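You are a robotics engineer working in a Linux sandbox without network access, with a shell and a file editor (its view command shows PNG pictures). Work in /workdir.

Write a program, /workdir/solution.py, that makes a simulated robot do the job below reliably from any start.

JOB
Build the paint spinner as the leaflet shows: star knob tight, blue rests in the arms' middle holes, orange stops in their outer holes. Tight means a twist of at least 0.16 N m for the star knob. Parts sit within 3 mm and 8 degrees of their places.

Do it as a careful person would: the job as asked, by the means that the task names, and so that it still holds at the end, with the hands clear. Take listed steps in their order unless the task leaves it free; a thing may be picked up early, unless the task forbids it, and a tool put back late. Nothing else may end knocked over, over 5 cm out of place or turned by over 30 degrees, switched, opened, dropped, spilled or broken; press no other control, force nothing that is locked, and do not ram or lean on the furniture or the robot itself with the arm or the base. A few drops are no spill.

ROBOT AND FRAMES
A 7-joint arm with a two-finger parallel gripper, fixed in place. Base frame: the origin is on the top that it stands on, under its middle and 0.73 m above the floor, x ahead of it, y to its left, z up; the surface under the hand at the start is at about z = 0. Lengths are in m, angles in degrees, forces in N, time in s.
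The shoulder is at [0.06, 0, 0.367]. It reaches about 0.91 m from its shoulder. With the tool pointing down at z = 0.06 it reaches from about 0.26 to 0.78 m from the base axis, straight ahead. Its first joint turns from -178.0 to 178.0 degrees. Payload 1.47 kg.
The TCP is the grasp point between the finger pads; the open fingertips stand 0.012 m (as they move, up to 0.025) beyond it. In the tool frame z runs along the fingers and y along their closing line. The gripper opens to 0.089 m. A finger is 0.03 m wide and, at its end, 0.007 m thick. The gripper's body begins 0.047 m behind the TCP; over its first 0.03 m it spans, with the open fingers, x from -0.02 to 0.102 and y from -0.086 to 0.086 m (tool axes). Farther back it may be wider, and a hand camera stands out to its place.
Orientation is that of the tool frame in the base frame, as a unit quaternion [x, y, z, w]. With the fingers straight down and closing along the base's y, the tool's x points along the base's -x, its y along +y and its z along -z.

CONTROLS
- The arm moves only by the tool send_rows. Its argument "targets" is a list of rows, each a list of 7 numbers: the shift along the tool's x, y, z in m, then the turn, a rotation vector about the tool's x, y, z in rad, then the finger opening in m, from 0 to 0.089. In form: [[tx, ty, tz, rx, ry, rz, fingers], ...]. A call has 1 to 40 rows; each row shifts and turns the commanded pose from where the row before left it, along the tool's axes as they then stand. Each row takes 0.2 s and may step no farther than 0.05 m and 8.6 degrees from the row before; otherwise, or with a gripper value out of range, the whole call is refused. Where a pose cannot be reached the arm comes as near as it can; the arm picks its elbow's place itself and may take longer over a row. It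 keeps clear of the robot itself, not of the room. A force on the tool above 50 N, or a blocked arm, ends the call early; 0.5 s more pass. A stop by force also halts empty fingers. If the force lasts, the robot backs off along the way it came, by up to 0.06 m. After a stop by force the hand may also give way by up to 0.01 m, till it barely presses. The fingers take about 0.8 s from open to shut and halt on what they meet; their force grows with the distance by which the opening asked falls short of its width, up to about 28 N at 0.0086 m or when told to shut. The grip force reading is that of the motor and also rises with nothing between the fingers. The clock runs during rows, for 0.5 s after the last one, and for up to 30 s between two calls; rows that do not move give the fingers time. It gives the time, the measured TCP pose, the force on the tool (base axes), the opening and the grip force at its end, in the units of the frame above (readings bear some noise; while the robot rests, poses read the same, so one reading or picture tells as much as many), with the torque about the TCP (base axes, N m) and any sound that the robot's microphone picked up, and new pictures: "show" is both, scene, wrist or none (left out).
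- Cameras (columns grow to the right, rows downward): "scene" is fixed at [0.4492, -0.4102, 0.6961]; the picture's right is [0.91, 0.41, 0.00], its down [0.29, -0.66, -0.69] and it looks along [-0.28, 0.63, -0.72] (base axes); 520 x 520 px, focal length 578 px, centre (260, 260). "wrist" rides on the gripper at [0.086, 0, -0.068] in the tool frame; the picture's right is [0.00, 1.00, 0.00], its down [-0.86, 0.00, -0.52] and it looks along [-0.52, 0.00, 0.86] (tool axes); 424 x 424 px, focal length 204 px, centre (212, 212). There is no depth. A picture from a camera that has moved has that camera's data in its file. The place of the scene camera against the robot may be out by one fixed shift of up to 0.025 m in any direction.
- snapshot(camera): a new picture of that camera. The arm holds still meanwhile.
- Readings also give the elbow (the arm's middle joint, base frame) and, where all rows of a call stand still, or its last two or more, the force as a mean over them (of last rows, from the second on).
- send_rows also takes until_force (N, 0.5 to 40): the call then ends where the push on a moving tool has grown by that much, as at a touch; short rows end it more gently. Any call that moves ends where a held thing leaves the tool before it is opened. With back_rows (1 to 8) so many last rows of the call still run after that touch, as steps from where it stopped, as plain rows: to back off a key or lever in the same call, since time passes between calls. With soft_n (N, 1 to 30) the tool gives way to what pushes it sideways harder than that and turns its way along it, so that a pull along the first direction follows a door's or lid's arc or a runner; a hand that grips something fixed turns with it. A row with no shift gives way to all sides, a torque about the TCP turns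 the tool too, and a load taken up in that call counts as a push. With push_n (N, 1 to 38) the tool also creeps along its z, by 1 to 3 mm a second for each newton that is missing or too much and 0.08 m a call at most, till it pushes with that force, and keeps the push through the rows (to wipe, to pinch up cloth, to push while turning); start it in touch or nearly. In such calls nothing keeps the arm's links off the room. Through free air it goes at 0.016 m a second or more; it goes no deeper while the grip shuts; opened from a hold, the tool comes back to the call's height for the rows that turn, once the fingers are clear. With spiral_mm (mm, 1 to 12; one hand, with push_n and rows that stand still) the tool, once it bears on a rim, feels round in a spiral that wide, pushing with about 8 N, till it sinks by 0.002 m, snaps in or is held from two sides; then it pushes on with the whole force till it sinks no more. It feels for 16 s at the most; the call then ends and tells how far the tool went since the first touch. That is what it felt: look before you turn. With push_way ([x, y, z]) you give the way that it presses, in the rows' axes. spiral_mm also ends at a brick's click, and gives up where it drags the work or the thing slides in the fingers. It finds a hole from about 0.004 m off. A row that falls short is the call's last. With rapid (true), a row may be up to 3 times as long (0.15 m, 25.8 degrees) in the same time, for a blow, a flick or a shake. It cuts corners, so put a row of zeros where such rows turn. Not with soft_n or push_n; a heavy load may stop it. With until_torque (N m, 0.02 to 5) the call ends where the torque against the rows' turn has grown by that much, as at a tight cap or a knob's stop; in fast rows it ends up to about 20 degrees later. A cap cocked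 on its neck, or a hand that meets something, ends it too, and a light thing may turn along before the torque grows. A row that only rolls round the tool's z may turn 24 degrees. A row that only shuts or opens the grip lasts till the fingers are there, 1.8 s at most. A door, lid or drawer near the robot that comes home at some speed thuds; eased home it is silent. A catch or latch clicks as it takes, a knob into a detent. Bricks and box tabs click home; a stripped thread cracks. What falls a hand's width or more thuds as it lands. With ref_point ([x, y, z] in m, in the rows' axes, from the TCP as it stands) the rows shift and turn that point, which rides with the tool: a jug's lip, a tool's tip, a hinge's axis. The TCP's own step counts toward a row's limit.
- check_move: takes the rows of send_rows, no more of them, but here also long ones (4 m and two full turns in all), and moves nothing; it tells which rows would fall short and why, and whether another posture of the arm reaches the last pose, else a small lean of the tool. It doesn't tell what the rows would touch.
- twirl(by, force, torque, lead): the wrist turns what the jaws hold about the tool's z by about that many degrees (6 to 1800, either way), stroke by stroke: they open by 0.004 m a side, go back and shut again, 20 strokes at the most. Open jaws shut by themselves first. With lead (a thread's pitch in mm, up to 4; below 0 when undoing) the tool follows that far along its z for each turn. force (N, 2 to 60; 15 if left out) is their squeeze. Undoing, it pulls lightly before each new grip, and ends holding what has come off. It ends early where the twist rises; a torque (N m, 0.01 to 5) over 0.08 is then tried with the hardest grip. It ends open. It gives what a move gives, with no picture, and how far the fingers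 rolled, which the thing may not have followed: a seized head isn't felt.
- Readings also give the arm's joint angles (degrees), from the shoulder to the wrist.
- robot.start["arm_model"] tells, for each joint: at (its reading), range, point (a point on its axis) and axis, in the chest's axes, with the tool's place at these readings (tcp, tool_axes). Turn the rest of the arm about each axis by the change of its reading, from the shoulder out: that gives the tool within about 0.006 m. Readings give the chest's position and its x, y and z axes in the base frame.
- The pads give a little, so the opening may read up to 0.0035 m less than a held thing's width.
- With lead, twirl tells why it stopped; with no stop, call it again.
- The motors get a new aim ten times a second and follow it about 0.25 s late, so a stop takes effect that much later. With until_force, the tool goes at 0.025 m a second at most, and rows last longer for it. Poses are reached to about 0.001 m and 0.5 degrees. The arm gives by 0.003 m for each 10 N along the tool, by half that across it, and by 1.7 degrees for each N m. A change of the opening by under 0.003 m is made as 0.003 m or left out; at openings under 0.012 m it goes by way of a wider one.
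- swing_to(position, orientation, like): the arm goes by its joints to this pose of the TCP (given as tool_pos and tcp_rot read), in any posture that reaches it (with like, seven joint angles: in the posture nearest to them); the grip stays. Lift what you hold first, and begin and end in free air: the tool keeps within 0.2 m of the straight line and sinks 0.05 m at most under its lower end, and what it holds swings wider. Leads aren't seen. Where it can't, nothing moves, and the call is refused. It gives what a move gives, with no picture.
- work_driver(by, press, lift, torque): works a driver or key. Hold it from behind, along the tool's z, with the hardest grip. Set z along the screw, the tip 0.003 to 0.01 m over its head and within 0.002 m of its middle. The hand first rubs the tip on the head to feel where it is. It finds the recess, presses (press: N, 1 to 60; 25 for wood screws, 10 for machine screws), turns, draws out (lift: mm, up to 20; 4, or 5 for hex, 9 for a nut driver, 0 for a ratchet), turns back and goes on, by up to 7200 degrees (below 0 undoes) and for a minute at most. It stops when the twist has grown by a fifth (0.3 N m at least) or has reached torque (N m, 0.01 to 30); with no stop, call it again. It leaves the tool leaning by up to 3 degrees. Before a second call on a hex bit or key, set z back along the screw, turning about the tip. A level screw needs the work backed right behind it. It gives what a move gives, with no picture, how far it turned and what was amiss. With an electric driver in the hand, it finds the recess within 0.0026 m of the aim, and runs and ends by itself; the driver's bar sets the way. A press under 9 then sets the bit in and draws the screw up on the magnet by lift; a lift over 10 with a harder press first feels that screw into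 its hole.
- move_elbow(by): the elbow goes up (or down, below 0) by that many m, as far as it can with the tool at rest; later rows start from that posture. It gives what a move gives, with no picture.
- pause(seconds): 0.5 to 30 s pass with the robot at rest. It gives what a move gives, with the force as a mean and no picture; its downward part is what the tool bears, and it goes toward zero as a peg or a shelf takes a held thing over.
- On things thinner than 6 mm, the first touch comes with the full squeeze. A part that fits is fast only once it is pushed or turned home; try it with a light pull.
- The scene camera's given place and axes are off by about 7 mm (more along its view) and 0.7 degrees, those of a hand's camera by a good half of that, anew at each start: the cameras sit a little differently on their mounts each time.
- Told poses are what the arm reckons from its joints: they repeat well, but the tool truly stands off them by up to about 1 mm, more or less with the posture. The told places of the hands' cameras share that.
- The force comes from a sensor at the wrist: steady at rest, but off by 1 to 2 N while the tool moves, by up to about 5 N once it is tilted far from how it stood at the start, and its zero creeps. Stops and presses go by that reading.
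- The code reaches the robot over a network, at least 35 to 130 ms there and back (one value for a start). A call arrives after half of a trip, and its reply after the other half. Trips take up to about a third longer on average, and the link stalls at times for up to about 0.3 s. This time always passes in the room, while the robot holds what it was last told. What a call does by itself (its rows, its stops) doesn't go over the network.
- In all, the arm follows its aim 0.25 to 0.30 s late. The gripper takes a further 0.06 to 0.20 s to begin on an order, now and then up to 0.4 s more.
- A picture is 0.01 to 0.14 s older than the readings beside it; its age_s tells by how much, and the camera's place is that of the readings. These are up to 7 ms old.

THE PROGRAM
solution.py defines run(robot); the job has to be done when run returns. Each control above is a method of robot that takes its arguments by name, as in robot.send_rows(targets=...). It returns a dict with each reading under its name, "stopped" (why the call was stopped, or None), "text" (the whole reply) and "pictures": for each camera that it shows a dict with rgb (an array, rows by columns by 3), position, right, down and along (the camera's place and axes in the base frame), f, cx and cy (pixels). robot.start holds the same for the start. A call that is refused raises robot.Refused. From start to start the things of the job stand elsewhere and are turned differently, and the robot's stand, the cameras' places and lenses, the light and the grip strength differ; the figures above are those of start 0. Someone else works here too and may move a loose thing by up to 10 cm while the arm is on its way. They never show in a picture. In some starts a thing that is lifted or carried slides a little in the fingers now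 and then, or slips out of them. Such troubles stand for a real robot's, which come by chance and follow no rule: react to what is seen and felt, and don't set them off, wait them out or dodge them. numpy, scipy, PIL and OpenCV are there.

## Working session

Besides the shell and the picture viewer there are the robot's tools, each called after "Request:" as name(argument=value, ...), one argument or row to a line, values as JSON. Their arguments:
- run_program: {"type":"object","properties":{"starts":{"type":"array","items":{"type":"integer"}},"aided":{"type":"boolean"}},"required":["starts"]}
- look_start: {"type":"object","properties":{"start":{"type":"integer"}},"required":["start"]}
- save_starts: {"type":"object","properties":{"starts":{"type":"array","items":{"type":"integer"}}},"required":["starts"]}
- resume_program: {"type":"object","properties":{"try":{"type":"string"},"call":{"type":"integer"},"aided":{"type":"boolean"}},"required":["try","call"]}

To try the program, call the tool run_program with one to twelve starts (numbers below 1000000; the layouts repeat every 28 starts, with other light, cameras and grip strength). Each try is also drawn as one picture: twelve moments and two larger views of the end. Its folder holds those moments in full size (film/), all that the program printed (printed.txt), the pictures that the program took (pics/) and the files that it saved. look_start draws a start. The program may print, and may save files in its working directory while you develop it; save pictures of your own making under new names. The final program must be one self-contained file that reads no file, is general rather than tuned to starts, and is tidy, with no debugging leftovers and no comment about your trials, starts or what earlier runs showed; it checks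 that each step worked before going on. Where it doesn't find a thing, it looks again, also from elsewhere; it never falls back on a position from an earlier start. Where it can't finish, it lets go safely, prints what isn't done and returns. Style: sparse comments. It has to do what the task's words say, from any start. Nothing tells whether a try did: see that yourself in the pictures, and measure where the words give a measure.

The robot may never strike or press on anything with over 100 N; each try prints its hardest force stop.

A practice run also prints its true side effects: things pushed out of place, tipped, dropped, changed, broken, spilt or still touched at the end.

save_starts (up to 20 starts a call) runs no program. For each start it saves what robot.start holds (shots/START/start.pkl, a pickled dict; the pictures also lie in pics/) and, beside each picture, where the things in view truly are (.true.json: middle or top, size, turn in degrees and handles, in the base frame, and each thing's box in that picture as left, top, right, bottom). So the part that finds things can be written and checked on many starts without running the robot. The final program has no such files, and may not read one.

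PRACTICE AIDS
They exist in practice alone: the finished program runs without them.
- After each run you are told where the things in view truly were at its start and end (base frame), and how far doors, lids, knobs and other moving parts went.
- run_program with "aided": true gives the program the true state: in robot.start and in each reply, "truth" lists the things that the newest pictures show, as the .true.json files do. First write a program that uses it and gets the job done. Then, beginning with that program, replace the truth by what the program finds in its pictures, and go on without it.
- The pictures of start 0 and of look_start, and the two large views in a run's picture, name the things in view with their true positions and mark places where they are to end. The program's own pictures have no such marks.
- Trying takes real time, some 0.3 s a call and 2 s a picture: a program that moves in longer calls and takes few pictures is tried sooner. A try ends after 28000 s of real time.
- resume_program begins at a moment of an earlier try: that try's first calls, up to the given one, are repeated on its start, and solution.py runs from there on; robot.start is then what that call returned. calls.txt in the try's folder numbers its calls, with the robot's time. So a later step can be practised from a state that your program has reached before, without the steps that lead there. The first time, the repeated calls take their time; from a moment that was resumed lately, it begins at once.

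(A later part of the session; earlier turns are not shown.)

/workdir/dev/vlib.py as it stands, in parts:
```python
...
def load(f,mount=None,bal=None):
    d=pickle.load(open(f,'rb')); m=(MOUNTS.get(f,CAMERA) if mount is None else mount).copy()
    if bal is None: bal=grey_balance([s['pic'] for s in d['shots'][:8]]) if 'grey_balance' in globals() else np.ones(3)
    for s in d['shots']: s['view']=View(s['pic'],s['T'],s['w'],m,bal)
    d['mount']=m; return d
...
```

```bash
cd /workdir && cut -c1-330 runs/007_start7/printed.txt | head -90; df -h . | tail -1; ls runs/013_start1/pics | head -5
python3 - <<'E'
import json,glob
for s in range(28):
    seen={}
    for f in glob.glob(f'shots/{s}/pics/*.true.json'):
        d=json.load(open(f)); d=d if isinstance(d,list) else d.get('things',d)
        for t in d:
            if isinstance(t,dict) and t.get('tilt',0)>2 and 'leaflet' not in t['name']: seen[(t['name'],tuple(t['centre']))]=t['tilt']
    print(s,[(k[0].split()[-1],v,k[1][2]) for k,v in seen.items()])
E
```

```text
swing [0.26  0.272 0.18 ] [ 53.7  -9.5   0.  154.9   0.   34.6  53.7] t 97.6 [0.2602, 0.2725, 0.1799] F [-0.1, 0.0, 0.1] T [0.0, -0.02, 0.0] w 0.0403 0.1 |  {}
grip t 98.9 [0.2603, 0.2722, 0.1798] F [-0.1, 0.1, -0.1] T [-0.01, -0.02, -0.01] w 0.0445 0.0 |  {'mean force': [-0.11, 0.0, 0.0]}
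go [0.26   0.272  0.0348] t 101.1 [0.2603, 0.2717, 0.0355] F [-0.3, 0.1, 0.3] T [-0.01, -0.05, 0.0] w 0.0445 0.1 |  {}
grip t 103.0 [0.2601, 0.2717, 0.0351] F [0.1, 0.1, 0.0] T [-0.02, 0.07, 0.0] w 0.0281 28.0 |  {'mean force': [0.0, 0.27, 0.24]}
go [0.26  0.272 0.18 ] t 104.5 [0.2605, 0.2718, 0.1796] F [0.1, 0.3, -0.5] T [-0.04, 0.04, -0.01] w 0.0281 27.9 |  {}
swing [0.319 0.054 0.18 ] [ 11.9 -25.6   0.  168.6   0.   36.9 141.9] t 107.2 [0.3184, 0.0545, 0.1795] F [-0.1, 0.1, -0.8] T [0.01, -0.03, 0.0] w 0.0281 26.9 |  {}
go [0.3189 0.0545 0.1188] t 108.2 [0.3182, 0.0543, 0.1193] F [-0.2, 0.4, -0.8] T [-0.04, -0.03, 0.0] w 0.0281 28.2 |  {}
go [0.3189 0.0545 0.0668] t 111.2 [0.3191, 0.0543, 0.093] F [0.1, 0.2, -0.8] T [-0.01, 0.0, -0.01] w 0.0281 28.5 | stopped in row 2: the force on the tool changed by as much a {}
   > spinner foot [0.29, 0.02, 0.043] -90.0 0 [0.0, 0.086]
   > spinner arm [0.29, 0.02, 0.065] -40.0 0 [0.058, 0.072]
   > spinner arm [0.291, 0.021, 0.074] -130.0 179 [0.065, 0.082]
grip t 112.5 [0.3192, 0.0543, 0.0931] F [0.0, 0.2, -0.2] T [-0.03, 0.0, -0.01] w 0.0395 0.0 |  {'mean force': [0.01, 0.26, -0.3]}
go [0.3192 0.0543 0.18  ] t 113.5 [0.3189, 0.0543, 0.1792] F [0.0, 0.2, 0.1] T [-0.02, 0.0, -0.01] w 0.0395 0.0 |  {}
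   > spinner foot [0.29, 0.02, 0.043] -90.0 0 [0.0, 0.086]
   > spinner arm [0.29, 0.02, 0.065] -40.0 0 [0.058, 0.072]
   > spinner arm [0.29, 0.02, 0.065] -130.0 180 [0.058, 0.072]
swing [0.443 0.193 0.18 ] [ 26.7   6.2   0.  136.5  -0.   37.2  17.7] t 117.0 [0.443, 0.1928, 0.1799] F [-0.1, 0.2, -0.4] T [-0.02, -0.01, -0.01] w 0.0395 0.0 |  {}
grip t 118.3 [0.4427, 0.193, 0.18] F [0.0, 0.1, -0.2] T [-0.01, -0.01, 0.0] w 0.0555 0.1 |  {'mean force': [-0.04, 0.15, -0.16]}
go [0.443  0.193  0.0425] t 120.5 [0.4415, 0.1929, 0.0415] F [0.0, 0.5, 0.2] T [-0.06, -0.01, 0.0] w 0.0555 0.0 |  {}
grip t 122.3 [0.4412, 0.1927, 0.0416] F [0.1, 0.4, 0.2] T [-0.05, 0.01, -0.01] w 0.035 27.4 |  {'mean force': [-0.03, 0.26, 0.1]}
go [0.443 0.193 0.18 ] t 123.8 [0.4427, 0.193, 0.1802] F [0.0, 0.4, -0.6] T [-0.06, 0.0, -0.01] w 0.035 27.6 |  {}
swing [0.29 0.02 0.18] [  5.  -35.4   0.  174.8  -0.   40.6   5. ] t 125.7 [0.2899, 0.0198, 0.1798] F [-0.1, 0.3, -0.4] T [-0.04, -0.01, -0.01] w 0.035 28.5 |  {}
go [0.29   0.02   0.1265] t 126.7 [0.2894, 0.0201, 0.1263] F [-0.3, 0.0, -0.3] T [0.0, -0.03, 0.0] w 0.035 28.1 |  {}
go [0.29   0.02   0.0945] t 129.0 [0.2908, 0.0196, 0.1195] F [-0.1, 0.3, 0.1] T [-0.04, -0.03, -0.01] w 0.035 27.4 | stopped in row 1: the force on the tool changed by as much a {}
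   > spinner foot [0.29, 0.02, 0.043] -90.0 0 [0.0, 0.086]
   > star knob [0.292, 0.02, 0.098] -120.0 2 [0.085, 0.111]
time_s: 180.2
tool_pos: [0.2898, 0.0202, 0.1159]
tcp_rot: [1.0, -0.005, -0.002, 0.009]
contact_force: [-0.1, 0.1, 0.0]
mean force: [-0.09, 0.17, -0.04]
ft_torque: [-0.02, 0.0, -0.01]
width: 0.0517
grip_force: 0.0
joint angles: [2.0, -15.2, 4.4, 176.7, 0.7, 18.8, 6.2]
elbow: [0.0331, 0.0029, 0.6642]
chest position: [0.0001, 0.0001, 0.367]
chest axes: [[1.0, 0.0, 0.0], [0.0, 1.0, 0.0], [0.0, 0.0, 1.0]]
fingers rolled: 720.0
strokes: 6
   > spinner foot [0.29, 0.02, 0.043] -90.0 0 [0.0, 0.086]
   > spinner arm [0.29, 0.02, 0.065] -40.0 0 [0.058, 0.072]
   > spinner arm [0.29, 0.02, 0.065] -130.0 180 [0.058, 0.072]
   > star knob [0.29, 0.02, 0.091] -120.0 0 [0.079, 0.103]
time_s: 234.3
tool_pos: [0.2898, 0.0202, 0.114]
tcp_rot: [1.0, -0.011, -0.002, 0.006]
contact_force: [-0.1, 0.0, 0.0]
mean force: [-0.11, -0.05, 0.09]
ft_torque: [0.0, -0.02, 0.0]
width: 0.0517
grip_force: 0.2
joint angles: [2.0, -14.4, 4.3, 176.7, 1.5, 18.0, 6.0]
elbow: [0.0379, 0.003, 0.6638]
chest position: [0.0001, 0.0001, 0.367]
chest axes: [[1.0, 0.0, 0.0], [0.0, 1.0, 0.0], [0.0, 0.0, 1.0]]
fingers rolled: 720.0
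strokes: 6
   > spinner foot [0.29, 0.02, 0.043] -90.0 0 [0.0, 0.086]
   > spinner arm [0.29, 0.02, 0.065] -40.0 0 [0.058, 0.072]
   > spinner arm [0.29, 0.02, 0.065] -130.0 180 [0.058, 0.072]
   > star knob [0.29, 0.02, 0.088] -121.0 0 [0.076, 0.101]
time_s: 288.5
tool_pos: [0.2897, 0.0202, 0.1113]
tcp_rot: [1.0, -0.013, -0.001, 0.006]
contact_force: [-0.4, -0.1, -0.1]
mean force: [-0.52, 0.03, 0.12]
ft_torque: [0.01, -0.06, 0.0]
width: 0.0517
grip_force: 0.1
joint angles: [1.6, -13.5, 4.8, 176.8, 1.7, 16.9, 6.2]
elbow: [0.042, 0.004, 0.6641]
chest position: [0.0001, 0.0001, 0.367]
chest axes: [[1.0, 0.0, 0.0], [0.0, 1.0, 0.0], [0.0, 0.0, 1.0]]
fingers rolled: 720.0
strokes: 6
   > spinner foot [0.29, 0.02, 0.043] -90.0 0 [0.0, 0.086]
   > spinner arm [0.29, 0.02, 0.065] -40.0 0 [0.058, 0.072]
   > spinner arm [0.29, 0.02, 0.065] -130.0 180 [0.058, 0.072]
   > star knob [0.29, 0.02, 0.086] -121.0 0 [0.074, 0.098]
time_s: 313.3
tool_pos: [0.2895, 0.0202, 0.1108]
tcp_rot: [0.984, 0.18, -0.002, 0.008]
contact_force: [-0.4, -0.1, -0.2]
mean force: [-0.32, -0.01, -0.12]
ft_torque: [0.02, -0.05, 0.0]
width: 0.0517
grip_force: 0.0
joint angles: [4.2, -13.4, 1.2, 176.9, -2.4, 16.6, -13.0]
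elbow: [0.043, -0.0, 0.6641]
/dev/vda        252G  2.0G   80G   3% /
000_scene.json
000_scene.png
000_wrist.json
000_wrist.png
004_wrist.json
0 [('arm', 180, 0.015)]
1 [('arm', 180, 0.015)]
2 [('arm', 180, 0.015), ('stop', 90, 0.008)]
3 [('arm', 180, 0.015), ('rest', 90, 0.011), ('stop', 90, 0.008)]
4 [('arm', 180, 0.015), ('rest', 94, 0.012)]
5 [('arm', 180, 0.015)]
6 [('arm', 180, 0.015)]
7 [('arm', 180, 0.015), ('rest', 94, 0.011)]
8 [('arm', 180, 0.015), ('stop', 74, 0.011)]
9 [('arm', 17, 0.014), ('arm', 180, 0.015)]
10 [('arm', 180, 0.015), ('rest', 90, 0.011)]
11 [('arm', 180, 0.015), ('rest', 90, 0.011)]
12 [('arm', 180, 0.015), ('rest', 90, 0.011)]
13 [('arm', 180, 0.015), ('rest', 135, 0.014), ('knob', 90, 0.017)]
14 [('bearing', 21, 0.011), ('arm', 180, 0.015), ('stop', 97, 0.01)]
15 [('arm', 180, 0.015), ('rest', 94, 0.012)]
16 [('hub', 15, 0.022), ('arm', 180, 0.015), ('knob', 180, 0.012)]
17 [('arm', 180, 0.015)]
18 [('arm', 180, 0.015), ('rest', 90, 0.011)]
19 [('arm', 180, 0.015), ('knob', 63, 0.015)]
20 [('arm', 180, 0.015), ('rest', 94, 0.011)]
21 [('arm', 180, 0.015)]
22 [('arm', 180, 0.015), ('stop', 97, 0.01)]
23 [('hub', 14, 0.022), ('arm', 31, 0.013), ('arm', 180, 0.015)]
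24 [('arm', 180, 0.015)]
25 [('arm', 180, 0.015)]
26 [('arm', 180, 0.015), ('stop', 90, 0.008)]
27 [('arm', 180, 0.015)]
```

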